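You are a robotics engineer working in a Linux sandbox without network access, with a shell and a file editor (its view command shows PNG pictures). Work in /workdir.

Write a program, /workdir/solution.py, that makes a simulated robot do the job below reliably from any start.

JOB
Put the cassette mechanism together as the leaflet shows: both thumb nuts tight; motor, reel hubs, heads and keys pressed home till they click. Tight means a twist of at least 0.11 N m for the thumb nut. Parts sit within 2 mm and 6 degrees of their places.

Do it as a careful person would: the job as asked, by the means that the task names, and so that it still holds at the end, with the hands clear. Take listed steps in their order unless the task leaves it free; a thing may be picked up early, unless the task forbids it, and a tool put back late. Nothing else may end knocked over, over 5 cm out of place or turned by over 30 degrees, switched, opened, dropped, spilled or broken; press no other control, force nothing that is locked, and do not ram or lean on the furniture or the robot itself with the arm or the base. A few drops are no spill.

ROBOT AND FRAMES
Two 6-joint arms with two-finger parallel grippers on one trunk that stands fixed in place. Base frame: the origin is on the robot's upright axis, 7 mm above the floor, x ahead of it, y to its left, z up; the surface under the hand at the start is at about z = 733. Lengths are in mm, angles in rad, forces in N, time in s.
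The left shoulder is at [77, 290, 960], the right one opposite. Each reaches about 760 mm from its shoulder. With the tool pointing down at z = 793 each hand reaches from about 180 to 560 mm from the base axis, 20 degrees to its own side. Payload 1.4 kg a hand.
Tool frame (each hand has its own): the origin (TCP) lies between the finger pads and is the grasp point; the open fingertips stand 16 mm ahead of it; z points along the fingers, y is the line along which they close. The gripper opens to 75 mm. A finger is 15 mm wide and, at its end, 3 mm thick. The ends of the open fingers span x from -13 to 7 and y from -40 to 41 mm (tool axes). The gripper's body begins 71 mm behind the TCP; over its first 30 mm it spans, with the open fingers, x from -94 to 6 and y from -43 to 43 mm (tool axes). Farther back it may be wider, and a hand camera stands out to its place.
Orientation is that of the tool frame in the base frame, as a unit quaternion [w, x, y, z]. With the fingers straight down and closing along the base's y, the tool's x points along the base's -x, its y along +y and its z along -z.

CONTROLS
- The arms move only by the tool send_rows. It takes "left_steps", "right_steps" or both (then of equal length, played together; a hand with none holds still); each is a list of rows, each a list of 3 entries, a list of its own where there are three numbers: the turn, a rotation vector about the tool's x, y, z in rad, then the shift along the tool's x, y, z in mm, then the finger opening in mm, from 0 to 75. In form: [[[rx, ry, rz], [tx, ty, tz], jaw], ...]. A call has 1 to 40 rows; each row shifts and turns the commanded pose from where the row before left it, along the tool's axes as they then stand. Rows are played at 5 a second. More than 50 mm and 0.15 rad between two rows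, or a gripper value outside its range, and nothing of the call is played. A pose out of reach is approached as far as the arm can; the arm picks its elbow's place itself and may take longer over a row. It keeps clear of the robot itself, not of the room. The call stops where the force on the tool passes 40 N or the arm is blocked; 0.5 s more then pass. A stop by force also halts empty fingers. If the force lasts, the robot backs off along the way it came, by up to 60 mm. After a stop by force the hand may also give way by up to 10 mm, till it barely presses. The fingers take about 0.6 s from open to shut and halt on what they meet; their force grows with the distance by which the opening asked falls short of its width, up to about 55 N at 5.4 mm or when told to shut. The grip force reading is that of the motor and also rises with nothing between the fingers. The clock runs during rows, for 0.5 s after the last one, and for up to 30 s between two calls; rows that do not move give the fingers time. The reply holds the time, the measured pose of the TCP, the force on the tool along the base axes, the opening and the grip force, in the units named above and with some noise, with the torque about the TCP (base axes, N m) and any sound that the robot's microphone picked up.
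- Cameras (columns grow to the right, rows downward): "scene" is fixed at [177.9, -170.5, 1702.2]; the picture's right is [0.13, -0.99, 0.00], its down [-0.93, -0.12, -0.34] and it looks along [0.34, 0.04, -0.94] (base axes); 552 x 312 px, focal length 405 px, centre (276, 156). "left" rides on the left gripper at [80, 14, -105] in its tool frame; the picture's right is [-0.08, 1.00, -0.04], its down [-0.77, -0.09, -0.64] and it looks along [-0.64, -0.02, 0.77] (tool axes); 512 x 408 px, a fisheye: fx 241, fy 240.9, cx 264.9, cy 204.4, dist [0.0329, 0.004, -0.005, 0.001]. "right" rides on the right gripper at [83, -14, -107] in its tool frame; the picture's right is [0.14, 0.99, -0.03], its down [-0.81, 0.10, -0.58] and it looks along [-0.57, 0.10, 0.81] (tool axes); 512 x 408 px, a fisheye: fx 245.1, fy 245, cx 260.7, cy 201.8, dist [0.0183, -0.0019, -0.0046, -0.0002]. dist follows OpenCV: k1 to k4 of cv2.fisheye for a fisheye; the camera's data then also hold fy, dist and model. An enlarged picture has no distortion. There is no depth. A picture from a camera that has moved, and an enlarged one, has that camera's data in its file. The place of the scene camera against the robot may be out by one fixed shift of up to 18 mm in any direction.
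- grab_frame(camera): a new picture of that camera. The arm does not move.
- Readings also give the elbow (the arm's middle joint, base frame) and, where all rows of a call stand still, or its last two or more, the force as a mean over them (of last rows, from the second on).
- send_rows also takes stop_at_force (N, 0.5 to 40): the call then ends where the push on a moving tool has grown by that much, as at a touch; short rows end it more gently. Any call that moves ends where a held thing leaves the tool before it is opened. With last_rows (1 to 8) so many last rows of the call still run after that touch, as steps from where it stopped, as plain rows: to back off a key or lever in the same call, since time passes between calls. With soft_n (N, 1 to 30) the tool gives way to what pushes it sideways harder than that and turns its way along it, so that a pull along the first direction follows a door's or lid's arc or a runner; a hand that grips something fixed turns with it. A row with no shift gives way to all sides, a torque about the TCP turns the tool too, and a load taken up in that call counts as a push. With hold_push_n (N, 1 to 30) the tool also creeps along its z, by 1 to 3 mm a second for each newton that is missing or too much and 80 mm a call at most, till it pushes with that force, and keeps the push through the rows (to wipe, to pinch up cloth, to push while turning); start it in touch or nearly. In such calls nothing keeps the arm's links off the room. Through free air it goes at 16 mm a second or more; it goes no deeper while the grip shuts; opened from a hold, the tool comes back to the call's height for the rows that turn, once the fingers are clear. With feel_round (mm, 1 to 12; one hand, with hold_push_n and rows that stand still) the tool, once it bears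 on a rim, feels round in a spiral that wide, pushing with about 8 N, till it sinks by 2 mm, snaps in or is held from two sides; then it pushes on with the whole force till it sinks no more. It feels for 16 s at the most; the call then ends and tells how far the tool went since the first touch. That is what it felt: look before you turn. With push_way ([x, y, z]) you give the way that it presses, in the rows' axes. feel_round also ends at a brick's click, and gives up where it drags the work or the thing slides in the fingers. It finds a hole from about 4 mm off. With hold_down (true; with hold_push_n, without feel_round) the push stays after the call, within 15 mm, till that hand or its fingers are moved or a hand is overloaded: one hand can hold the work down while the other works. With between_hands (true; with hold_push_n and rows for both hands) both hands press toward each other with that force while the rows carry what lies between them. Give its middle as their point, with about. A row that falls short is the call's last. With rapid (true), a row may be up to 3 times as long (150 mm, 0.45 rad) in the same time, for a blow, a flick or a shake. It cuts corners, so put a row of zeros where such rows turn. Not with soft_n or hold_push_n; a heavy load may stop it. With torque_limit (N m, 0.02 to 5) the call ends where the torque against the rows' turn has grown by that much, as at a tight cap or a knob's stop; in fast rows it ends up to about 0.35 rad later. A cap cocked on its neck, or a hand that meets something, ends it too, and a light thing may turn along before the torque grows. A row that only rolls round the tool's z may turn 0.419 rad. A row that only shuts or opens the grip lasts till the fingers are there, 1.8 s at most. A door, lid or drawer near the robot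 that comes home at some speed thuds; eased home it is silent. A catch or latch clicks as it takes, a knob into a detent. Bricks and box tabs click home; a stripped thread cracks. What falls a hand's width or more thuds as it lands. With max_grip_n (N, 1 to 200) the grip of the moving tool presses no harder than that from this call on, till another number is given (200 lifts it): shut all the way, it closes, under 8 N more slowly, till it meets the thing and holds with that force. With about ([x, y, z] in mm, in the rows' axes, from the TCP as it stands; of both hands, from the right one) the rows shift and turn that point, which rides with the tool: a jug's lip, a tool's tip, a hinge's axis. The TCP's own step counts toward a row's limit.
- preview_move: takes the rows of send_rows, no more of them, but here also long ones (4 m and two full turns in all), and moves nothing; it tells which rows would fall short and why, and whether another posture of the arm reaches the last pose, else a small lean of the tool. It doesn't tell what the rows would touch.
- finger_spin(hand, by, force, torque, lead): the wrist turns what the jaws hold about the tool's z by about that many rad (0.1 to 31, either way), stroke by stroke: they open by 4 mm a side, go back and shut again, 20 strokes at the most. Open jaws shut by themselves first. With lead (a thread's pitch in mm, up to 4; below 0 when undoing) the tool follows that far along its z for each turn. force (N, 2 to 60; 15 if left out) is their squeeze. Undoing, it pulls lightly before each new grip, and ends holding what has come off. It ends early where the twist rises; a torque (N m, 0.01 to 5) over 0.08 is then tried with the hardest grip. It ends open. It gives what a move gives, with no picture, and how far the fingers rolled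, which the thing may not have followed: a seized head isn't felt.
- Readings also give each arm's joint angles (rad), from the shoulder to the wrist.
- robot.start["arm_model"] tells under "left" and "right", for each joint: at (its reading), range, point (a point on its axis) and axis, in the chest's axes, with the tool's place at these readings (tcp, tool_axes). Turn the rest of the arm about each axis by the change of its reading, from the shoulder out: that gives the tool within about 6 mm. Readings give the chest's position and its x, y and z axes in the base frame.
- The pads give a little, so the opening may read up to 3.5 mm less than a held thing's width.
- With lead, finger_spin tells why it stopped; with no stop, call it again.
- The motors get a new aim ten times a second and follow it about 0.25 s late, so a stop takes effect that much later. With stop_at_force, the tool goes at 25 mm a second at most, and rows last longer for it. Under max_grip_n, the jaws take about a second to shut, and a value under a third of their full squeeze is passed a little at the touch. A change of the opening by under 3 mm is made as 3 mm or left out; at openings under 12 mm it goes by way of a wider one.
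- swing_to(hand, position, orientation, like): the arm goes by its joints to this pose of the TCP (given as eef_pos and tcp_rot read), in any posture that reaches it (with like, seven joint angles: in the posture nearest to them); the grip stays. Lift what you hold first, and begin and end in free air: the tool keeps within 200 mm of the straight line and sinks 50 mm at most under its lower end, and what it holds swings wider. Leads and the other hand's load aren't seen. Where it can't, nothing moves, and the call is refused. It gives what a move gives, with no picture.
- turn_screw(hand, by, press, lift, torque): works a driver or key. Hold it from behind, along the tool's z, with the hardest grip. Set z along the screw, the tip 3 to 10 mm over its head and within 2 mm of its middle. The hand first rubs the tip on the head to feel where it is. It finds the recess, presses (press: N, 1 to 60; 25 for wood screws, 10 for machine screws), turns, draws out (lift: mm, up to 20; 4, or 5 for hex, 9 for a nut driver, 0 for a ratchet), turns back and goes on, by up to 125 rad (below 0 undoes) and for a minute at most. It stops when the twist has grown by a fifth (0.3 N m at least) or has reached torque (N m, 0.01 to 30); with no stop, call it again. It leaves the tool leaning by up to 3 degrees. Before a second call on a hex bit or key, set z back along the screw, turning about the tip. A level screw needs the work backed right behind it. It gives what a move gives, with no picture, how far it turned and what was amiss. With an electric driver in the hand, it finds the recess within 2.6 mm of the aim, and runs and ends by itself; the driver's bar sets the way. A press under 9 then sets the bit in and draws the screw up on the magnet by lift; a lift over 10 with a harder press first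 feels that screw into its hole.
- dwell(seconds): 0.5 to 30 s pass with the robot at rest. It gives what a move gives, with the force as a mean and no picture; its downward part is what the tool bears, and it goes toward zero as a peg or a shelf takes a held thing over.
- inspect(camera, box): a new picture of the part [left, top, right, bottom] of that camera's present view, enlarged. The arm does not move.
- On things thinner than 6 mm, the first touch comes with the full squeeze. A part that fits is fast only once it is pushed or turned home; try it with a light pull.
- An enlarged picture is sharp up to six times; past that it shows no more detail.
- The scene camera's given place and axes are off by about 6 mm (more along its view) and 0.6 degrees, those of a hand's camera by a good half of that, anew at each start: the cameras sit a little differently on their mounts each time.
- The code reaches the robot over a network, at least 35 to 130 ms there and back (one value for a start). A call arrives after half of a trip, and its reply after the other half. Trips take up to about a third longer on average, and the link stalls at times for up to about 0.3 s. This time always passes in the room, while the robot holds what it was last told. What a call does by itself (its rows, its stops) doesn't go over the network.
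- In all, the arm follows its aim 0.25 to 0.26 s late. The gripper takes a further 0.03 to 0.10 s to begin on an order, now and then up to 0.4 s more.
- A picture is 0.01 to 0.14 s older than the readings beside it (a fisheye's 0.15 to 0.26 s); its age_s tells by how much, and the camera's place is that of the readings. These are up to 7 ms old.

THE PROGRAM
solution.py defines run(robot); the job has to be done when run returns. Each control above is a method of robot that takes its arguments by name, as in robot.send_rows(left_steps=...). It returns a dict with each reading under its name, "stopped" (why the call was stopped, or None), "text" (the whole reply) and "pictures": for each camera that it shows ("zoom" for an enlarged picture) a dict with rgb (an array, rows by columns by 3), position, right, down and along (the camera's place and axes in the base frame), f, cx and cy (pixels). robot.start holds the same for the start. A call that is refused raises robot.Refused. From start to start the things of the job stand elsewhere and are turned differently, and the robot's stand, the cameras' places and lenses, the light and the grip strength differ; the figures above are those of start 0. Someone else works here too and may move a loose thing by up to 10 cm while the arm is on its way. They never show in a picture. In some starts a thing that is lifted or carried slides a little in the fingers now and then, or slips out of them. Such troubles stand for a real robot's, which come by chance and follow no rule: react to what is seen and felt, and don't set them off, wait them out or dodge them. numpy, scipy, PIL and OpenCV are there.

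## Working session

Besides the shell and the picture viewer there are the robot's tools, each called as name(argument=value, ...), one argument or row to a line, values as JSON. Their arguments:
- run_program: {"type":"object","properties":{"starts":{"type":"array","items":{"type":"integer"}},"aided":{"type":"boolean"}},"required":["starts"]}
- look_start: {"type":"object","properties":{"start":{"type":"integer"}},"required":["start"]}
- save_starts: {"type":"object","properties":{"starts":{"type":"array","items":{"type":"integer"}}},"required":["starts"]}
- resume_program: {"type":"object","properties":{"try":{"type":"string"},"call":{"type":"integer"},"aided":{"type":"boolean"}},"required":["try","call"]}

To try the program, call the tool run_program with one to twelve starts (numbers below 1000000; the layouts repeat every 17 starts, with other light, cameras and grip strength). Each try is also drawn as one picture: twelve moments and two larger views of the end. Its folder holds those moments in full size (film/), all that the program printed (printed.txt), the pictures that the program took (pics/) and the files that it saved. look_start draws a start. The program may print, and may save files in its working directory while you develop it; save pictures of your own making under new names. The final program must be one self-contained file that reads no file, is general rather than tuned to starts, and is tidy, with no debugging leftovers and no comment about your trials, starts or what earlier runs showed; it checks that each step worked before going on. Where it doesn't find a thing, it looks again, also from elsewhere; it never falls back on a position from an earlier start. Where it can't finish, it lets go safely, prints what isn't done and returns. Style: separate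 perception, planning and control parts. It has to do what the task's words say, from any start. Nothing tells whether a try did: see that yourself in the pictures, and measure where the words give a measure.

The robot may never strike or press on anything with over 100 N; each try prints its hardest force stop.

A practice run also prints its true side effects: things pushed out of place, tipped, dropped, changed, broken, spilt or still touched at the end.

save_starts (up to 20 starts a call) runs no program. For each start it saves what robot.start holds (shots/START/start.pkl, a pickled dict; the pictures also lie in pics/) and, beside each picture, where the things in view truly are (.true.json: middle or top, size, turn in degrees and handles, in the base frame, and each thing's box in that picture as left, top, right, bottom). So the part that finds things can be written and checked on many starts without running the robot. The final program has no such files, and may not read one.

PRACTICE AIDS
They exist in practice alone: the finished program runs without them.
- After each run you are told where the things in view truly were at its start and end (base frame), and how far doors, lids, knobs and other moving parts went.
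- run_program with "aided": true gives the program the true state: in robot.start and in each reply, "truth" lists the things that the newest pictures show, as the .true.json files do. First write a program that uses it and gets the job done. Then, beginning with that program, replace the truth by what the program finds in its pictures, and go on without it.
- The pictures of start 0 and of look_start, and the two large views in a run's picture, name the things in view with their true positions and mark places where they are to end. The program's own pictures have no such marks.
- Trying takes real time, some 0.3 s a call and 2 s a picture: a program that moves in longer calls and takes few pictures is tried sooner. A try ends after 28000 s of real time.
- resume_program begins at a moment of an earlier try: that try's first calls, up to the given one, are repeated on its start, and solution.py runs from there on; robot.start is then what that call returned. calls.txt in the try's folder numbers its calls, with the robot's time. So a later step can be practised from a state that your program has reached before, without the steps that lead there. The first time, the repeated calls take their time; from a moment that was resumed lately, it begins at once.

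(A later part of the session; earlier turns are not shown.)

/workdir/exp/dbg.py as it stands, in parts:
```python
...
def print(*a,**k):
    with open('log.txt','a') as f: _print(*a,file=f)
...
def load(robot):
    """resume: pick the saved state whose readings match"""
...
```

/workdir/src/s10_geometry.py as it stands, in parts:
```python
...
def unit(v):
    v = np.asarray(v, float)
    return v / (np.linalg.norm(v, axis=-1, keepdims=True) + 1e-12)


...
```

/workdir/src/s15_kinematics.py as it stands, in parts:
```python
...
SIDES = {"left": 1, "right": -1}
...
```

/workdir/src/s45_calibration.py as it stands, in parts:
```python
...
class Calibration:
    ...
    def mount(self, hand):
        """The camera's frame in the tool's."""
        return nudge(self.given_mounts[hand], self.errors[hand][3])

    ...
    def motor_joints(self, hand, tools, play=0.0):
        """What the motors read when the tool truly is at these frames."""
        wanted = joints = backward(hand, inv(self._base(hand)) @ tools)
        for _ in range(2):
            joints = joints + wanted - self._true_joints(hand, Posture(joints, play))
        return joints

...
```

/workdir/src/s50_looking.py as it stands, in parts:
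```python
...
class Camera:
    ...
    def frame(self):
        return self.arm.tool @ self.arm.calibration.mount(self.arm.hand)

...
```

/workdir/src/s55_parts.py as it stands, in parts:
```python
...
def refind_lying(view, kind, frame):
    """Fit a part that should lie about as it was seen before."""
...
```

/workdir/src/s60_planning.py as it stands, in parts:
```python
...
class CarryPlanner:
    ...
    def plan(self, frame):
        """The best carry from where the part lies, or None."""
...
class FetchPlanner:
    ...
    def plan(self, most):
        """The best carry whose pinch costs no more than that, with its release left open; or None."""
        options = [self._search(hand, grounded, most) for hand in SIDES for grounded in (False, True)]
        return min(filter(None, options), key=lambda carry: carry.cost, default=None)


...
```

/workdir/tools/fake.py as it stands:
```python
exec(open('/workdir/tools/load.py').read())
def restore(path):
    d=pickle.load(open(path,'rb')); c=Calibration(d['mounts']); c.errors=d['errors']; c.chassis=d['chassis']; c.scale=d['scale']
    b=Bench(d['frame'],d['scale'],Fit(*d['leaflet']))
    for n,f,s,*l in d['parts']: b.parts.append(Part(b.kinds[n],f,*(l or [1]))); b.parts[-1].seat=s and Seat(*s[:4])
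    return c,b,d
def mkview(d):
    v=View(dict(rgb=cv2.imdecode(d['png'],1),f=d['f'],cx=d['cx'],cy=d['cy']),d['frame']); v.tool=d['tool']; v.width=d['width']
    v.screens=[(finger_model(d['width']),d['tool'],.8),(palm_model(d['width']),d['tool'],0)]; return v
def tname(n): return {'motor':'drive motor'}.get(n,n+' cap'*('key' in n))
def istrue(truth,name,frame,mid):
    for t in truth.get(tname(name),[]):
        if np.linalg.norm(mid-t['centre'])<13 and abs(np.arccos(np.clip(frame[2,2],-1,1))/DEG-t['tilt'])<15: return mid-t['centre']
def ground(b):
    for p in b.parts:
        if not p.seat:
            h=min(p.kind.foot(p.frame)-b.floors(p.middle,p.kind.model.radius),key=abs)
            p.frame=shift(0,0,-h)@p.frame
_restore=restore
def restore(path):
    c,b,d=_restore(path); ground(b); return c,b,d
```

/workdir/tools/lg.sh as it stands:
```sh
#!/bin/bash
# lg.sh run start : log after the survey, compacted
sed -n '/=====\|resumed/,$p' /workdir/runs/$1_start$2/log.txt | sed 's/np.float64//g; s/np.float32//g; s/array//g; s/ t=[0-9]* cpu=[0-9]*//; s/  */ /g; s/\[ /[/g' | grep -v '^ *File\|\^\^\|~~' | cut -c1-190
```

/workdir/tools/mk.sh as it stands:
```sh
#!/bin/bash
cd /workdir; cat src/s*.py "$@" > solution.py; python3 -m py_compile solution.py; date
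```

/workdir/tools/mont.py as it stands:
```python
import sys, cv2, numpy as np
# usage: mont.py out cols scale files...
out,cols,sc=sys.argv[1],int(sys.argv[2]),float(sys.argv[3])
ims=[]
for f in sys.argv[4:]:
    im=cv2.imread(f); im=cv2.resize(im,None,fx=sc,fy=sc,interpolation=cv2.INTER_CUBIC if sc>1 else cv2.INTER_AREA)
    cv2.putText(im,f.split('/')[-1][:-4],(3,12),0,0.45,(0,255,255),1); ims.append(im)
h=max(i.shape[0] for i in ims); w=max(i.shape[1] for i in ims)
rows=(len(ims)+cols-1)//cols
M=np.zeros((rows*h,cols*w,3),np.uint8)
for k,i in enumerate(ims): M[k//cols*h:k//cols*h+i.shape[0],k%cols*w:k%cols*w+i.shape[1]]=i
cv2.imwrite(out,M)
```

```bash
cd /workdir && tools/lg.sh 049 186 | sed -n 590,690p | cut -c1-190; ls runs/049_start186/ov | awk -F_ '$1>=883' | head -60
```

```text
#883 CHECK proud 0.07 fast True truth [[512.0, 21.0, 758.0]]
play head: fitted
#883 ===== 13 pinch roller
#883 PLAN pinch roller [693.18 44.35 728.37] None
#883 FETCH ('left', (14.4), (6.9), True, ([33., -25., -34.]))
#884 fingers 22.9 -> 23.3 [-0.1 -0.4 -0. ]
#887 lying 0.42 [-8.2 -6.2 1.1] [-2. 5. -1.]
pinch roller: the pinch roller isn't where it was; trying again
#890 spot [693. 44. 734.] pinch roller 0.86 up [0. 0. 1.] (([-0.65, -0.69, -2.28]), 0)
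#890 PLAN pinch roller [692.36 42.32 728.31] None
#890 FETCH ('left', (13.8), (4.8), True, ([-43., -6., -49.]))
#891 fingers 22.3 -> 22.1 [-0.3 2.1 -1. ]
#894 lying 0.9 [-7.4 6.7 -0.5] [-0. 0. 0.]
#896 spot [701. 45. 739.] pinch roller 0.84 up [0. 0. 1.] (([1.48, 0.56, -2.16]), 0)
#896 PLAN pinch roller [694.5 43.59 728.43] None
#896 FETCH ('left', (14.2), (4.1), True, ([-30., -8., -47.]))
#897 fingers 22.7 -> 22.7 [0.4 0.9 -0.1]
#900 lying 0.77 [-9.2 3.6 -1.4] [-0. -0. 0.]
#901 desc [-2.2 -2.5 1.1] Fz 1.6
#902 desc [1.9 0.4 3.1] Fz 2.9
#903 lying 0.74 [-5.9 2.2 2.2] [-0. -0. 0.]
#904 desc [-8.7 2. -4.5] Fz -1.5
#905 desc [-3.6 3.5 10.1] Fz 1.8
#906 lying 0.78 [-0.4 -0.4 -1.9] [-0. 0. 0.]
#907 desc [-5. 0.7 3.9] Fz 2.9
#908 desc [-1.7 3.1 11.5] Fz 1.2
#909 lying 0.8 [0.5 -0.1 1.3] [0. 0. -0.]
#910 desc [-5.3 3.3 8.6] Fz 0.7
#911 lying 0.77 [-0.4 0.5 -0.8] [-0. -0. 0.]
pinch roller: the fingers didn't get round the pinch roller; trying again
#914 spot [707. 45. 745.] reel hub 0.44 up [-0.76 0.02 -0.65] (([18.35, 50.44, -11.46]), 0)
#917 spot [707. 45. 745.]
#920 spot [707. 45. 745.] pinch roller 0.44 up [-1. 0. 0.05] (([4.28, -6.26, -0.48]), 0)
#922 tile 6
#923 spot [692. 46. 740.] pinch roller 0.95 up [0.01 0.01 1. ] (([1.24, 1.31, -2.17]), 0)
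#923 PLAN pinch roller [694.3 44.34 728.43] None
#923 FETCH ('left', (13.8), (6.2), True, ([-35., -5., -47.]))
#924 fingers 22.3 -> 22.1 [0.2 0.9 -0.9]
#927 lying 0.79 [-10.1 4. -0.8] [0. 0. -0.]
#929 spot [702. 44. 741.] pinch roller 0.87 up [0. 0. 1.] (([1.88, 0.54, -2.16]), 0)
#929 PLAN pinch roller [694.9 43.55 728.44] None
#929 FETCH ('left', (6.1), (9.6), False, ([58., -35., -8.]))
#930 fingers 14.6 -> 14.9 [-2. 0.7 -1.8]
#933 lying 0.83 [-4.2 -7. -2.1] [0. -0. 0.]
#934 desc [1. 0.3 1.9] Fz 2.1
#935 desc [-0.5 1.2 3. ] Fz 1.4
#936 lying 0.76 [-1.2 -1.9 -0.6] [0. 0. -0.]
#937 desc [0.3 0.3 0.1] Fz 1.4
#938 lying 0.69 [-1. -1.5 0.1] [-0. -0. 0.]
#939 fingers 0 -> 0.0 [4.6 -1.9 6.2]
#939 nearness 0 grip 43.9
pinch roller: the pinch roller isn't in the fingers as it should be; trying again
#942 fingers 10.6 -> 10.9 [3.2 -0.7 9.5]
#947 spot [700. 44. 734.] pinch roller 0.82 up [0.01 0. 1. ] (([1.82, -1.68, -2.15]), 0)
#947 PLAN pinch roller [697.86 35.34 728.44] None
#947 FETCH None
pinch roller: the pinch roller can't be reached; trying again
#949 spot [698. 35. 734.] pinch roller 0.83 up [0.01 0. 1. ] (([1.48, -2.06, -2.16]), 0)
#949 PLAN pinch roller [697.51 34.94 728.44] None
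#949 FETCH ('left', (6.1), (11.2), False, ([21., -37., -24.]))
#950 fingers 14.6 -> 14.5 [1.5 -0.8 2.3]
#953 lying 0.42 [-9. -2.8 -1.8] [-4. 4. -2.]
pinch roller: the pinch roller isn't where it was; trying again
#956 spot [697. 35. 734.] pinch roller 0.82 up [0. 0. 1.] (([1.57, 0.21, -2.23]), 0)
#956 PLAN pinch roller [697.59 37.23 728.37] None
#956 FETCH None
pinch roller: the pinch roller can't be reached; trying again
#958 spot [698. 37. 734.] pinch roller 0.83 up [0. 0. 1.] (([1.37, -1.23, -2.19]), 0)
#958 PLAN pinch roller [697.4 35.8 728.41] None
#958 FETCH ('left', (12.0), (11.9), True, ([33., -30., -34.]))
#959 fingers 20.5 -> 20.2 [0.1 0.3 1.4]
#962 lying 0.73 [-5.4 -2.2 0.4] [0. -0. -0.]
#963 desc [0.5 0.3 2.7] Fz 1.6
#964 desc [0.5 -0.2 2.2] Fz 2.3
#965 lying 0.53 [-3.4 -1.2 1.7] [-0. -0. 0.]
#966 desc [1.1 -0.2 3.7] Fz 1.1
#967 desc [1.7 -0.9 3.3] Fz 1.1
#968 lying 0.26 [-3.8 -1.5 2.7] [-2. 3. -1.]
pinch roller: the pinch roller isn't where it was; trying again
#972 spot [705. 39. 738.] pinch roller 0.83 up [0. 0. 1.] (([1.22, -0.84, -2.19]), 0)
#972 PLAN pinch roller [697.24 36.18 728.41] None
#972 FETCH None
pinch roller: the pinch roller can't be reached; trying again
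#974 spot [697. 36. 734.] pinch roller 0.83 up [0. 0. 1.] (([1.32, -0.92, -2.2 ]), 0)
#974 PLAN pinch roller [697.34 36.1 728.4 ] None
#974 FETCH ('left', (13.5), (10.0), True, ([-31., -5., -47.]))
#975 fingers 22.0 -> 22.1 [-0.1 -0.8 -0. ]
#978 lying 0.44 [-11.2 5.7 5.2] [-0. 7. -0.]
pinch roller: the pinch roller isn't where it was; trying again
#983 spot [697. 36. 734.] pinch roller 0.83 up [0. 0. 1.] (([1.32, -1.51, -2.19]), 0)
#983 Traceback (most recent call last):
 SPY=Spy(robot); _run(SPY)
 Step(station, left[0]).complete()
 old=getattr(cls,name); setattr(cls,name,lambda *a,**k: f(old,*a,**k))
 say('=====',k,s.seat.kind); old(s); save(s.station,ORDER,f'seat{k}')
 self._carry(self._locate())
 old=getattr(cls,name); setattr(cls,name,lambda *a,**k: f(old,*a,**k))
 if s.carries>11: raise RuntimeError('too many carries')
RuntimeError: too many carries

#983 END
0883_seat.jpg
0887_lying.jpg
0890_spot.jpg
0894_lying.jpg
0896_spot.jpg
0900_lying.jpg
0903_lying.jpg
0906_lying.jpg
0909_lying.jpg
0911_lying.jpg
0914_spot.jpg
0917_spot.jpg
0920_spot.jpg
0922_tile.jpg
0923_spot.jpg
0927_lying.jpg
0929_spot.jpg
0933_lying.jpg
0936_lying.jpg
0938_lying.jpg
0947_spot.jpg
0949_spot.jpg
0953_lying.jpg
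0956_spot.jpg
0958_spot.jpg
0962_lying.jpg
0965_lying.jpg
0968_lying.jpg
0972_spot.jpg
0974_spot.jpg
0978_lying.jpg
0983_spot.jpg
```

```bash
cd /workdir && cd runs/049_start186/ov && python3 /workdir/tools/mont.py /tmp/m.png 4 0.8 0887_lying.jpg 0890_spot.jpg 0894_lying.jpg 0900_lying.jpg 0903_lying.jpg 0906_lying.jpg 0909_lying.jpg 0911_lying.jpg 0922_tile.jpg 0933_lying.jpg 0938_lying.jpg 0965_lying.jpg; ls /workdir/runs/049_start186/; cat /workdir/src/s15*.py
```

```text
calls.txt
dump
film
film.png
log.txt
ov
pics
printed.txt
solution.py
st
state.pkl
# =====================================================================================
# KINEMATICS. Joints: azimuth, three pitches, wrist swing, roll; the same for both arms.
# =====================================================================================

SIDES = {"left": 1, "right": -1}
ARM_BASE = {hand: np.array([60.0, 300.0 * side, 960.0]) for hand, side in SIDES.items()}
JOINT_AXES = (2, 1, 1, 1, 0, 2)
LINKS = np.array([[20, 0, 0], [0, 0, 264], [-60, 0, 245], [0, 0, 73.8], [0, 0, 0], [44, 0, 166.5]])
JOINT_LOW = np.array([-1.9, -1.2, 0.42, -1.5, -1.45, -2.02])
JOINT_HIGH = np.array([1.9, 2.0, 2.95, 1.5, 1.45, 2.02])
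TOOL_DOWN = np.diag([-1.0, 1.0, -1.0])


def link_frames(hand, joints):
    """The frames at the far ends of the six links (the last is the tool's), for any array of postures."""
    joints = np.asarray(joints, float)
    frame, frames = shift(ARM_BASE[hand]), []
    for k, axis in enumerate(JOINT_AXES):
        a, b = (axis + 1) % 3, (axis + 2) % 3
        step = np.tile(np.eye(4), joints.shape[:-1] + (1, 1))
        step[..., a, a] = step[..., b, b] = np.cos(joints[..., k])
        step[..., b, a] = np.sin(joints[..., k])
        step[..., a, b] = -step[..., b, a]
        step[..., :3, 3] = step[..., :3, :3] @ LINKS[k]
        frame = frame @ step
        frames.append(frame)
    return frames


def forward(hand, joints):
    return link_frames(hand, joints)[-1]


def backward(hand, tools):
    """Joints for any array of tool frames; out of reach, the elbow comes out below its range."""
    rotation = tools[..., :3, :3]
    wrist = tools[..., :3, 3] - rotation @ LINKS[5] - ARM_BASE[hand]
    azimuth = np.arctan2(wrist[..., 1], wrist[..., 0])
    cos, sin = np.cos(azimuth)[..., None], np.sin(azimuth)[..., None]
    outward = cos * rotation[..., 0, :] + sin * rotation[..., 1, :]
    sideways = cos * rotation[..., 1, :] - sin * rotation[..., 0, :]
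    pitch = np.arctan2(outward[..., 2], rotation[..., 2, 2]) % (2 * np.pi)
    out = np.hypot(wrist[..., 0], wrist[..., 1]) - LINKS[0, 0] - LINKS[3, 2] * np.sin(pitch)
    up = wrist[..., 2] - LINKS[3, 2] * np.cos(pitch)
    upper, lower = np.linalg.norm(LINKS[1:3], axis=1)
    stretch = (out ** 2 + up ** 2 - upper ** 2 - lower ** 2) / (2 * upper * lower)
    bend = np.arccos(np.clip(stretch, -1, 1))
    shoulder = np.arctan2(out, up) - np.arctan2(lower * np.sin(bend), upper + lower * np.cos(bend))
    elbow = bend - np.arctan2(LINKS[2, 0], LINKS[2, 2]) - np.maximum(stretch - 1, 0)
    return np.stack([azimuth, shoulder, elbow, pitch - shoulder - elbow,
                     -np.arcsin(np.clip(sideways[..., 2], -1, 1)),
                     np.arctan2(sideways[..., 0], sideways[..., 1])], -1)


def jacobian(hand, joints, point):
    """The turn and shift (base axes) of a point that rides on the tool, for each joint's turn."""
    frames = link_frames(hand, joints)
    pivots = np.array([ARM_BASE[hand]] + [frame[:3, 3] for frame in frames[:5]])
    axes = np.array([frame[:3, axis] for frame, axis in zip(frames, JOINT_AXES)])
    return np.c_[axes, np.cross(axes, point - pivots)].T


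def joint_room(joints):
    """How far (rad) the tightest joint is from the end of its range; below 0 beyond it."""
    return np.minimum(joints - JOINT_LOW, JOINT_HIGH - joints).min(-1)
```

View /tmp/m.png

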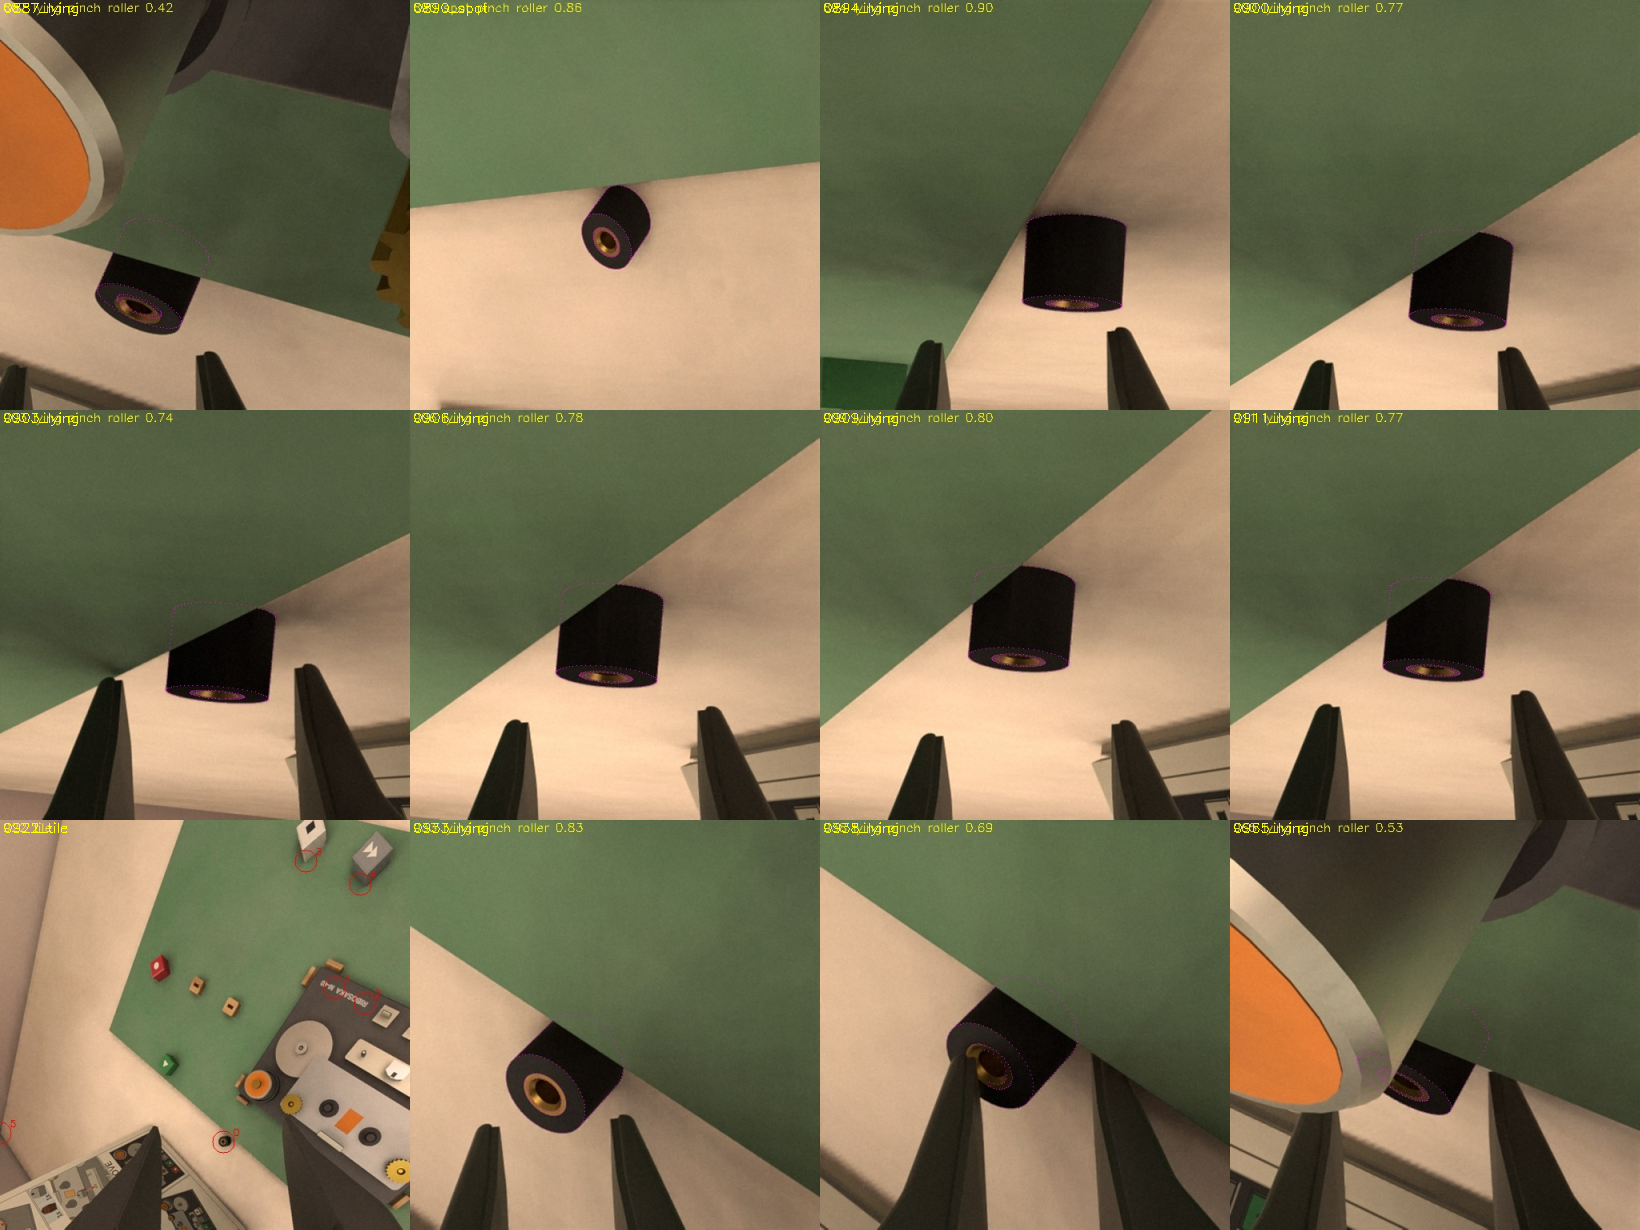

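```bash
cd /workdir && tools/mk.sh && cat > /tmp/a.py <<'E'
exec(open('/workdir/tools/fake.py').read())
import glob,sys
np.set_printoptions(precision=2,suppress=True,linewidth=170)
for run in sys.argv[1:]:
  st=sorted(glob.glob(f'/workdir/runs/{run}/st/*plan.pkl'))[-1]
  c,b,d=restore(st)
  print(run,'scale',c.scale, 'chassis',b.frame[:3,3],[t['centre'] for n,L in d['truth'].items() if 'chassis' in n for t in L])
  for h in SIDES: print(h,(c.errors[h]/c.UNITS).round(2).tolist())
  for f in sorted(glob.glob(f'/workdir/runs/{run}/dump/*refind_lying.pkl')):
    k=pickle.load(open(f,'rb'))
    if k['got'][0,3]<600: continue
    v=k['view']; T=v['tool']; eye=v['frame'][:3,3]
    hand=min(SIDES,key=lambda h:np.abs(T@c.mount(h)-v['frame']).max())
    dd=k['got'][:3,3]-k['guess'][:3,3]; los=unit(k['got'][:3,3]-eye)
    print(f[-21:-17],k['kind'][:6],hand[0],k['got'][:3,3].round(1),'d',dd.round(1),'along',round(dd@los,1),'los',los,'q',c.motor_joints(hand,T))
E
python3 /tmp/a.py 049_start186; ls runs | grep -E "start(101|118|135|152|16|33|67|84)$"
```

```text
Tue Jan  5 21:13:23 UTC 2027
049_start186 scale 0.9828622111990717 chassis [552.51  53.16 745.06] []
left [[-0.03, 0.51, 0.34, 2.21, 1.81, 1.54], [-0.0, 0.05, 0.01, 0.34, 1.32, -0.0], [-0.11, -0.02, -0.0, 0.0, -0.04, -0.04], [-0.29, -0.12, -0.31, 0.86, -1.18, 7.37], [0.46, -0.23, -0.24, -0.54, 1.01, -0.35]]
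right [[0.0, 0.2, 0.41, -0.68, -0.71, -1.06], [-0.0, 0.03, 0.06, 0.25, 1.03, -0.0], [-0.12, -0.03, -0.02, -0.0, -0.03, -0.05], [-0.25, 0.4, -0.21, 1.38, 0.53, 5.68], [-0.09, 0.21, 0.09, 0.54, -1.01, 0.35]]
0232 motor r [623.5  -5.1 745.9] d [ 0.6 -0.5  0.3] along 0.1 los [ 0.75  0.38 -0.54] q [0.49 1.26 0.62 0.62 0.05 0.09]
0306 thumb  r [ 650.6 -304.1  736.6] d [ 1.   0.9 -0.6] along 1.1 los [ 0.88 -0.02 -0.48] q [0.01 1.02 1.21 0.26 0.07 0.09]
0308 thumb  r [ 651.1 -303.4  736.8] d [0.5 0.7 0.3] along 0.4 los [ 0.94 -0.02 -0.35] q [0.01 1.07 1.2  0.22 0.07 0.09]
0445 thumb  r [ 645.8 -373.6  727.8] d [ 1.  -0.8 -0.5] along 1.3 los [ 0.85 -0.19 -0.5 ] q [-0.1   1.05  1.17  0.27  0.13  0.15]
0447 thumb  r [ 645.5 -373.3  728.1] d [-0.2  0.4  0.3] along -0.4 los [ 0.91 -0.2  -0.35] q [-0.1   1.09  1.19  0.21  0.14  0.16]
0449 thumb  r [ 645.6 -373.2  728.2] d [0.1 0.  0.1] along 0.0 los [ 0.91 -0.21 -0.35] q [-0.1   1.09  1.2   0.21  0.13  0.16]
0604 reel h r [679.1  -3.5 737.2] d [ 5.2  2.6 -0.1] along 4.9 los [ 0.54  0.8  -0.26] q [ 0.36  1.4   0.57  0.34 -0.42 -0.35]
0636 reel h l [686.3  -4.4 743.9] d [ 6.6 -1.8  6.7] along 3.8 los [ 0.59 -0.78 -0.23] q [-0.39  1.4   0.53  0.32  0.39  0.32]
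0643 reel h r [679.2  -4.6 737.6] d [ 0.6 -0.7  0.4] along 0.2 los [ 0.88  0.34 -0.32] q [0.47 1.4  0.52 0.38 0.12 0.12]
0645 reel h r [687.8  -0.4 735.9] d [ 8.6  4.3 -1.6] along 9.7 los [ 0.91  0.36 -0.18] q [0.47 1.45 0.5  0.35 0.12 0.13]
0655 reel h l [684.2  -4.2 741.1] d [ 4.3 -2.   3.9] along 3.2 los [ 0.59 -0.77 -0.24] q [-0.39  1.38  0.58  0.29  0.4   0.31]
0658 reel h l [688.   -4.6 744.3] d [ 3.8 -0.4  3.2] along 2.3 los [ 0.61 -0.79 -0.11] q [-0.39  1.48  0.45  0.32  0.39  0.32]
0660 reel h l [683.4   6.8 746.9] d [-4.6 11.3  2.6] along -12.0 los [ 0.61 -0.78 -0.12] q [-0.39  1.55  0.29  0.41  0.39  0.32]
0670 reel h r [676.7  -4.7 737.3] d [-0.3  1.8  0.1] along 1.3 los [ 0.54  0.81 -0.25] q [ 0.36  1.41  0.54  0.36 -0.43 -0.35]
0673 reel h r [676.6  -4.6 736.9] d [-0.2  0.1 -0.4] along 0.0 los [ 0.55  0.82 -0.15] q [ 0.36  1.46  0.5   0.34 -0.43 -0.35]
0675 reel h r [676.6  -3.6 735.7] d [ 0.   1.1 -1.2] along 1.0 los [ 0.55  0.82 -0.12] q [ 0.36  1.48  0.49  0.34 -0.43 -0.35]
0726 erase  r [ 638.1 -142.8  742. ] d [-1.  -2.3 -0.2] along -1.5 los [ 0.9   0.29 -0.33] q [ 0.27  0.97  1.39 -0.02  0.02  0.04]
0728 erase  r [ 638.3 -142.3  741.9] d [ 0.2  0.5 -0.1] along 0.4 los [ 0.93  0.3  -0.19] q [ 0.27  1.02  1.39 -0.05  0.03  0.04]
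0887 pinch  l [701.6  45.  734.4] d [8.4 0.7 6. ] along 4.5 los [ 0.83  0.34 -0.45] q [-0.42  1.41  0.47  0.53 -0.29 -1.07]
0894 pinch  l [700.6  44.6 733.5] d [8.2 2.3 5.2] along 3.3 los [ 0.73 -0.65 -0.23] q [-0.31  1.42  0.54  0.33  0.38  0.18]
0900 pinch  l [701.4  45.1 735.5] d [6.9 1.5 7. ] along 3.1 los [ 0.84 -0.47 -0.28] q [-0.34  1.42  0.52  0.35  0.21 -0.02]
0903 pinch  l [707.5  44.5 738. ] d [ 6.1 -0.6  2.6] along 4.9 los [ 0.84 -0.51 -0.21] q [-0.33  1.55  0.28  0.44  0.21 -0.01]
0906 pinch  l [706.4  44.9 739.6] d [-1.1  0.4  1.6] along -1.5 los [ 0.81 -0.52 -0.26] q [-0.33  1.5   0.35  0.42  0.22 -0.  ]
0909 pinch  l [706.9  44.3 738.4] d [ 0.4 -0.5 -1.2] along 1.0 los [ 0.81 -0.51 -0.29] q [-0.33  1.54  0.26  0.47  0.21 -0.01]
0911 pinch  l [706.9  45.1 739.2] d [-0.   0.7  0.8] along -0.6 los [ 0.82 -0.51 -0.26] q [-0.33  1.51  0.32  0.45  0.22 -0.  ]
0927 pinch  l [702.1  44.5 736. ] d [7.8 0.1 7.5] along 4.2 los [ 0.79 -0.56 -0.25] q [-0.34  1.44  0.49  0.37  0.25  0.1 ]
0933 pinch  l [700.6  44.6 734.6] d [5.7 1.  6.2] along 0.2 los [ 0.7   0.29 -0.66] q [-0.33  1.4   0.53  0.53 -0.02 -1.41]
0936 pinch  l [702.1  44.9 736.3] d [1.6 0.4 1.8] along 0.1 los [ 0.72  0.3  -0.62] q [-0.32  1.44  0.49  0.53 -0.02 -1.41]
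0938 pinch  l [703.7  45.1 737.3] d [1.5 0.2 1. ] along 0.6 los [ 0.73  0.31 -0.61] q [-0.32  1.47  0.44  0.55 -0.03 -1.41]
0953 pinch  l [704.1  38.6 734.4] d [6.6 3.6 5.9] along 2.7 los [ 0.87 -0.01 -0.5 ] q [-0.3   1.43  0.52  0.4   0.16 -0.92]
0962 pinch  l [701.7  37.9 731.8] d [4.3 2.1 3.4] along 2.6 los [ 0.83  0.31 -0.47] q [-0.4   1.38  0.59  0.38 -0.24 -1.08]
0965 pinch  l [705.3  39.2 732.8] d [3.6 1.4 1. ] along 3.1 los [ 0.87  0.32 -0.38] q [-0.39  1.44  0.53  0.37 -0.24 -1.08]
0968 pinch  l [710.   40.6 733.5] d [4.7 1.4 0.7] along 4.3 los [ 0.87  0.32 -0.38] q [-0.39  1.47  0.46  0.4  -0.24 -1.07]
0978 pinch  l [710.2  35.3 732.6] d [12.9 -0.8  4.2] along 9.9 los [ 0.83 -0.49 -0.27] q [-0.36  1.42  0.51  0.34  0.18  0.04]
015_start16
028_start33
036_start67
037_start84
039_start101
039_start118
040_start135
040_start152
041_start135
041_start152
```

```bash
cd /workdir && python3 /tmp/a.py 041_start135 041_start152 040_start135 040_start152 037_start84 2>&1 | awk '{ if ($0 ~ /q \[/) { n=split($0,a,"q \\["); split(a[2],q," "); if (q[2]>1.25) print } else print }' | cut -c1-200; python3 - <<'E'
import pickle
s=pickle.load(open('/workdir/shots/0/start.pkl','rb'))
for j in s['arm_model']['left']['joints'] if 'joints' in s['arm_model']['left'] else s['arm_model']['left']: print(j)
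E
```

```text
041_start135 scale 0.9789444715042481 chassis [551.45  52.24 747.12] [[542.0, 20.0, 757.0]]
left [[-0.01, 0.52, 0.31, 2.49, 1.59, 1.56], [0.0, 0.04, 0.04, 0.17, 1.29, -0.0], [-0.12, -0.02, 0.0, -0.01, -0.05, -0.04], [-0.06, -0.07, -0.26, -0.5, 1.23, -2.37], [0.22, -0.22, -0.32, -0.58, 0.94, 
right [[-0.0, 0.22, 0.34, -0.52, -0.93, -0.72], [0.0, 0.05, 0.07, 0.39, 1.31, 0.0], [-0.12, -0.03, -0.0, -0.01, -0.03, -0.05], [0.5, -0.01, -0.11, -3.18, -2.02, 9.9], [0.04, -0.1, 0.16, 0.58, -0.94, -
0691 reel h r [678.3  -4.8 738.6] d [-0.4  2.3 -0.8] along 1.8 los [ 0.56  0.78 -0.27] q [ 0.37  1.43  0.51  0.37 -0.35 -0.29]
0694 reel h r [677.8  -4.  738.8] d [-0.5  0.7  0.2] along 0.3 los [ 0.6   0.79 -0.13] q [ 0.38  1.5   0.44  0.38 -0.35 -0.29]
0697 reel h r [678.   -4.9 738.2] d [ 0.2 -0.9 -0.5] along -0.5 los [ 0.6   0.78 -0.17] q [ 0.38  1.5   0.43  0.38 -0.35 -0.29]
0699 reel h r [677.7  -5.1 738.4] d [-0.3 -0.2  0.1] along -0.4 los [ 0.6   0.78 -0.16] q [ 0.38  1.46  0.51  0.34 -0.34 -0.29]
0938 pinch  l [697.8  43.8 733.5] d [6.  1.2 3. ] along 3.4 los [ 0.82 -0.5  -0.29] q [-0.34  1.37  0.62  0.29  0.21 -0.03]
0943 pinch  l [700.9  43.4 736.5] d [7.  1.1 5.9] along 3.1 los [ 0.76 -0.58 -0.27] q [-0.33  1.42  0.52  0.34  0.28  0.07]
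0946 pinch  l [706.   43.9 739.9] d [5.1 0.5 3.3] along 3.0 los [ 0.77 -0.62 -0.19] q [-0.32  1.51  0.38  0.38  0.28  0.08]
0949 pinch  l [704.8  41.7 737.2] d [-1.2 -2.2 -2.7] along 1.0 los [ 0.75 -0.64 -0.2 ] q [-0.32  1.56  0.27  0.45  0.28  0.09]
0952 pinch  l [706.4  44.1 740.1] d [1.6 2.4 2.9] along -0.9 los [ 0.77 -0.6  -0.23] q [-0.32  1.53  0.31  0.45  0.28  0.08]
0954 pinch  l [705.5  42.1 738. ] d [-0.8 -2.  -2. ] along 1.1 los [ 0.74 -0.63 -0.23] q [-0.32  1.54  0.29  0.46  0.29  0.09]
0960 pinch  l [698.3  43.5 733.4] d [4.4 0.1 2.8] along 2.8 los [ 0.81 -0.52 -0.27] q [-0.33  1.39  0.59  0.3   0.23 -0.05]
0963 pinch  l [702.  43. 737.] d [ 3.7 -0.5  3.6] along 2.6 los [ 0.83 -0.52 -0.2 ] q [-0.33  1.47  0.47  0.33  0.22 -0.05]
0965 pinch  l [705.8  43.5 740.5] d [3.8 0.5 3.5] along 2.2 los [ 0.83 -0.53 -0.19] q [-0.33  1.53  0.33  0.4   0.22 -0.04]
0986 pinch  l [695.3  45.1 736.3] d [ 7.3 -0.2  5.7] along 4.1 los [ 0.9   0.   -0.44] q [-0.37  1.38  0.52  0.46 -0.09 -0.67]
0991 pinch  l [700.9  46.5 731.7] d [11.9  3.3  1.1] along 10.8 los [ 0.87  0.28 -0.41] q [-0.42  1.39  0.53  0.5  -0.29 -1.01]
0999 pinch  l [696.1  47.1 736.6] d [8.3 5.  6. ] along -0.6 los [ 0.55 -0.81 -0.19] q [-0.28  1.43  0.52  0.36  0.56  0.39]
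1004 pinch  l [695.1  45.  736.1] d [5.6 1.  5.5] along 2.7 los [ 0.9  -0.   -0.43] q [-0.37  1.38  0.53  0.45 -0.06 -0.68]
1007 pinch  l [699.2  45.1 739.5] d [4.1 0.1 3.4] along 2.8 los [ 0.95 -0.   -0.33] q [-0.37  1.46  0.43  0.47 -0.07 -0.67]
1010 pinch  l [701.  45. 740.] d [ 1.8 -0.1  0.6] along 1.5 los [ 0.94 -0.02 -0.33] q [-0.36  1.54  0.27  0.54 -0.07 -0.67]
1013 pinch  l [701.3  44.8 740. ] d [ 0.3 -0.2 -0. ] along 0.3 los [ 0.94 -0.01 -0.34] q [-0.37  1.55  0.24  0.57 -0.07 -0.67]
1016 pinch  l [701.6  45.1 742.2] d [0.4 0.3 2.2] along -0.4 los [ 0.94 -0.01 -0.34] q [-0.36  1.51  0.32  0.53 -0.07 -0.67]
1017 pinch  l [700.6  45.4 740.5] d [-1.   0.3 -1.6] along -0.4 los [ 0.94 -0.01 -0.35] q [-0.36  1.51  0.32  0.53 -0.07 -0.67]
1029 pinch  l [692.9  45.3 733.8] d [ 3.5 -0.9  3.3] along 2.2 los [ 0.75 -0.6  -0.28] q [-0.31  1.37  0.63  0.29  0.31  0.05]
1031 pinch  l [694.5  45.3 734.7] d [ 1.6 -0.   0.9] along 1.1 los [ 0.77 -0.61 -0.19] q [-0.32  1.42  0.57  0.28  0.31  0.04]
1134 play k r [747.3 -78.3 737.8] d [ 1.3  1.8 -1.5] along 2.4 los [ 0.83  0.49 -0.26] q [ 0.33  1.45  0.49  0.24  0.   -0.21]
1136 play k r [746.9 -76.8 737.7] d [-0.4  1.6 -0.1] along 0.4 los [ 0.85  0.51 -0.13] q [ 0.33  1.54  0.39  0.26  0.01 -0.21]
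1184 record r [ 726.1 -202.6  738.4] d [ 1.2  0.8 -0.9] along 1.5 los [ 0.92  0.05 -0.39] q [0.18 1.33 0.64 0.39 0.16 0.16]
1186 record r [ 726.3 -202.7  738.7] d [ 0.1 -0.1  0.4] along 0.1 los [ 0.97  0.05 -0.22] q [0.18 1.37 0.65 0.34 0.16 0.16]
041_start152 scale 0.9809940370183705 chassis [551.95  49.96 746.41] [[543.0, 19.0, 757.0]]
left [[-0.01, 0.51, 0.32, 2.18, 1.6, 1.89], [-0.0, 0.05, 0.02, 0.25, 0.78, -0.0], [-0.07, -0.03, -0.0, -0.01, -0.03, -0.05], [-0.22, 0.0, 0.31, 5.17, -1.2, -4.3], [0.17, -0.06, -0.21, -0.42, 0.29, -0.
right [[0.02, 0.27, 0.5, -0.47, -0.99, -0.48], [0.0, 0.06, 0.01, 0.47, 1.11, -0.0], [-0.11, -0.03, -0.01, -0.0, -0.03, -0.04], [0.1, 0.02, 0.55, 0.26, -0.04, -3.0], [-0.33, -0.16, 0.1, 0.42, -0.29, 0.
0217 motor r [623.6  -7.5 746.8] d [ 0.5 -1.1  0.3] along -0.2 los [ 0.73  0.37 -0.57] q [0.49 1.27 0.58 0.65 0.05 0.08]
0624 reel h l [683.9  -6.9 741.3] d [ 5.5 -1.2  2.7] along 3.2 los [ 0.55 -0.8  -0.26] q [-0.39  1.38  0.58  0.29  0.37  0.29]
0632 reel h r [679.6  -7.  738.5] d [ 1.2  0.8 -0.1] along 1.4 los [ 0.63  0.73 -0.27] q [ 0.38  1.31  0.74  0.2  -0.32 -0.25]
0634 reel h r [678.6  -5.6 738.4] d [-0.9  1.4 -0.1] along 0.5 los [ 0.64  0.76 -0.13] q [ 0.38  1.37  0.72  0.16 -0.32 -0.25]
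0636 reel h r [679.   -5.8 738.7] d [ 0.3 -0.2  0.3] along 0.0 los [ 0.66  0.75 -0.12] q [ 0.38  1.38  0.7   0.17 -0.32 -0.24]
0638 reel h r [679.   -5.7 738.6] d [ 0.1  0.2 -0.1] along 0.2 los [ 0.65  0.75 -0.13] q [ 0.39  1.39  0.69  0.19 -0.32 -0.24]
0861 pinch  l [695.6  44.1 728.7] d [ 3.2  3.3 -1. ] along -0.0 los [ 0.65 -0.71 -0.26] q [-0.31  1.43  0.51  0.34  0.41  0.2 ]
0877 pinch  l [682.2 102.6 730.2] d [2.7 0.3 0.4] along 2.0 los [ 0.83 -0.3  -0.46] q [-0.33  1.3   0.65  0.47 -0.05 -0.08]
0879 pinch  l [682.2 101.9 730.4] d [ 0.  -0.7  0.1] along 0.2 los [ 0.88 -0.33 -0.35] q [-0.33  1.35  0.65  0.43 -0.05 -0.07]
0881 pinch  l [682.5 101.7 730.6] d [ 0.3 -0.3  0.2] along 0.3 los [ 0.88 -0.33 -0.33] q [-0.33  1.35  0.65  0.44 -0.05 -0.07]
0883 pinch  l [682.2 102.3 730.3] d [-0.3  0.6 -0.2] along -0.4 los [ 0.88 -0.32 -0.35] q [-0.33  1.35  0.65  0.43 -0.05 -0.08]
0885 pinch  l [683.  102.1 730.8] d [ 0.8 -0.2  0.5] along 0.6 los [ 0.88 -0.32 -0.33] q [-0.33  1.36  0.64  0.44 -0.05 -0.07]
0956 play k r [748.3 -79.9 738.4] d [ 0.1  2.6 -0.3] along 1.4 los [ 0.84  0.49 -0.24] q [ 0.32  1.45  0.5   0.23 -0.03 -0.22]
0958 play k r [748.1 -79.9 738.3] d [-0.2 -0.  -0. ] along -0.2 los [ 0.85  0.51 -0.12] q [ 0.32  1.56  0.37  0.27 -0.04 -0.23]
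0960 play k r [747.3 -78.9 738.7] d [-0.8  1.   0.4] along -0.2 los [ 0.85  0.49 -0.2 ] q [ 0.32  1.56  0.29  0.37 -0.02 -0.22]
0963 play k r [747.7 -80.1 738.1] d [ 0.4 -1.2 -0.6] along -0.1 los [ 0.86  0.49 -0.11] q [ 0.32  1.52  0.45  0.22 -0.02 -0.21]
0965 play k r [747.7 -79.9 738.1] d [-0.1  0.2  0.1] along 0.0 los [ 0.86  0.5  -0.12] q [ 0.32  1.53  0.43  0.23 -0.03 -0.22]
0967 play k r [748.2 -80.3 737.9] d [ 0.5 -0.4 -0.3] along 0.3 los [ 0.84  0.5  -0.21] q [ 0.32  1.56  0.29  0.37 -0.04 -0.23]
0969 play k r [748.8 -79.5 738.4] d [0.6 0.8 0.5] along 0.7 los [ 0.83  0.49 -0.26] q [ 0.32  1.51  0.35  0.4  -0.04 -0.24]
0975 play k r [748.4 -79.9 738.8] d [ 1.4 -0.1  0.1] along 1.1 los [ 0.86  0.47 -0.2 ] q [ 0.33  1.46  0.51  0.21  0.   -0.19]
0978 play k r [748.2 -79.4 738.5] d [-0.2  0.5 -0.3] along 0.1 los [ 0.87  0.47 -0.11] q [ 0.33  1.51  0.46  0.21  0.   -0.18]
1016 record r [ 726.8 -204.6  739.3] d [ 0.6 -0.   0.6] along 0.3 los [ 0.92  0.02 -0.38] q [0.18 1.32 0.66 0.38 0.15 0.17]
1018 record r [ 726.8 -204.   739.4] d [0.  0.6 0.1] along 0.0 los [ 0.97  0.03 -0.24] q [0.18 1.39 0.61 0.37 0.16 0.16]
1020 record r [ 726.6 -204.3  739.3] d [-0.2 -0.3 -0.1] along -0.2 los [ 0.97  0.02 -0.24] q [0.18 1.38 0.63 0.35 0.16 0.16]
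040_start135 scale 0.979416189604343 chassis [552.04  53.29 746.53] [[542.0, 20.0, 757.0]]
left [[-0.01, 0.33, 0.37, 2.41, 1.69, 1.69], [-0.0, 0.06, 0.02, 0.25, 0.97, -0.0], [-0.09, -0.03, -0.0, 0.0, -0.03, -0.04], [-0.15, -0.05, -0.25, -0.57, 1.02, -2.32], [0.23, -0.09, -0.24, -0.44, 0.62,
right [[0.0, 0.09, 0.39, -0.56, -0.84, -0.72], [-0.0, 0.05, 0.06, 0.42, 1.3, 0.0], [-0.13, -0.03, -0.0, -0.01, -0.03, -0.05], [0.53, -0.03, -0.13, -3.15, -1.96, 9.9], [-0.03, -0.09, 0.11, 0.45, -0.62,
040_start152 scale 0.9810236501673509 chassis [552.37  52.15 746.42] [[542.0, 20.0, 757.0]]
left [[-0.01, 0.69, 0.4, 2.24, 1.61, 1.78], [0.0, 0.04, 0.01, 0.15, 0.83, -0.0], [-0.06, -0.02, -0.0, -0.01, -0.04, -0.04], [-0.25, -0.04, 0.3, 5.25, -1.28, -4.3], [0.11, -0.03, -0.28, -0.5, 0.56, -0.
right [[0.02, 0.24, 0.4, -0.43, -0.98, -0.45], [-0.0, 0.06, 0.02, 0.48, 1.13, -0.0], [-0.1, -0.03, -0.0, -0.01, -0.03, -0.04], [0.07, 0.05, 0.57, 0.2, -0.1, -3.0], [-0.4, -0.23, 0.14, 0.5, -0.56, 0.47
037_start84 scale 0.9818127907240014 chassis [554.08  53.68 745.57] [[543.0, 19.0, 757.0]]
left [[-0.0, 0.72, 0.26, 2.31, 1.72, 1.79], [-0.0, 0.07, 0.0, 0.38, 0.98, -0.0], [-0.1, -0.03, 0.0, -0.0, -0.04, -0.04], [-0.19, -0.45, -0.1, 2.33, -0.26, 3.62], [0.03, 0.04, -0.11, -0.37, 0.15, 0.11]
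right [[0.0, 0.19, 0.49, -0.54, -0.82, -1.01], [0.0, 0.04, 0.04, 0.29, 1.02, -0.0], [-0.1, -0.03, -0.01, -0.01, -0.03, -0.05], [0.13, 0.09, 0.22, -0.62, 0.38, 3.68], [-0.08, 0.05, 0.01, 0.37, -0.15, -
0251 motor r [625.2  -7.  746.1] d [ 1.2 -1.7  0.1] along 0.1 los [ 0.7  0.4 -0.6] q [0.49 1.27 0.58 0.65 0.05 0.08]
0680 reel h r [678.3  -2.  738.6] d [-1.2  3.7  0.8] along 2.0 los [ 0.57  0.79 -0.23] q [ 0.38  1.38  0.64  0.26 -0.35 -0.27]
0682 reel h r [679.4  -4.7 737.8] d [ 1.1 -2.7 -0.8] along -1.3 los [ 0.61  0.78 -0.14] q [ 0.38  1.38  0.69  0.19 -0.34 -0.26]
0684 reel h r [679.8  -5.1 737.6] d [ 0.4 -0.3 -0.2] along 0.0 los [ 0.6   0.79 -0.13] q [ 0.38  1.39  0.68  0.2  -0.34 -0.27]
0870 pinch  l [701.2  44.4 733.2] d [7.2 1.1 4.3] along 3.7 los [ 0.78 -0.56 -0.3 ] q [-0.37  1.44  0.48  0.36  0.14  0.14]
0873 pinch  l [698.1  43.8 731.2] d [-3.1 -0.6  2.3] along -2.7 los [ 0.76 -0.57 -0.31] q [-0.36  1.38  0.59  0.3   0.14  0.11]
0882 pinch  l [698.4  44.2 732. ] d [5.5 0.5 3.1] along 1.7 los [ 0.65  0.37 -0.66] q [-0.35  1.39  0.56  0.58 -0.11 -1.61]
0885 pinch  l [701.4  44.1 734.9] d [ 3.  -0.1  6. ] along 0.3 los [ 0.48 -0.85 -0.22] q [-0.29  1.44  0.5   0.36  0.5   0.49]
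0894 pinch  l [696.7  44.  730.2] d [4.5 0.4 1.4] along 2.5 los [ 0.73  0.22 -0.65] q [-0.31  1.37  0.63  0.5   0.04 -1.41]
0898 pinch  l [699.5  43.8 732.7] d [ 2.9 -0.2  2.4] along 0.6 los [ 0.75  0.24 -0.62] q [-0.31  1.44  0.53  0.48  0.04 -1.41]
0910 pinch  l [703.   41.3 730.8] d [6.7 2.  1.9] along 5.6 los [ 0.87  0.28 -0.4 ] q [-0.42  1.4   0.53  0.47 -0.28 -1.04]
at
range
point
axis
slides
tcp
tool_axes
```

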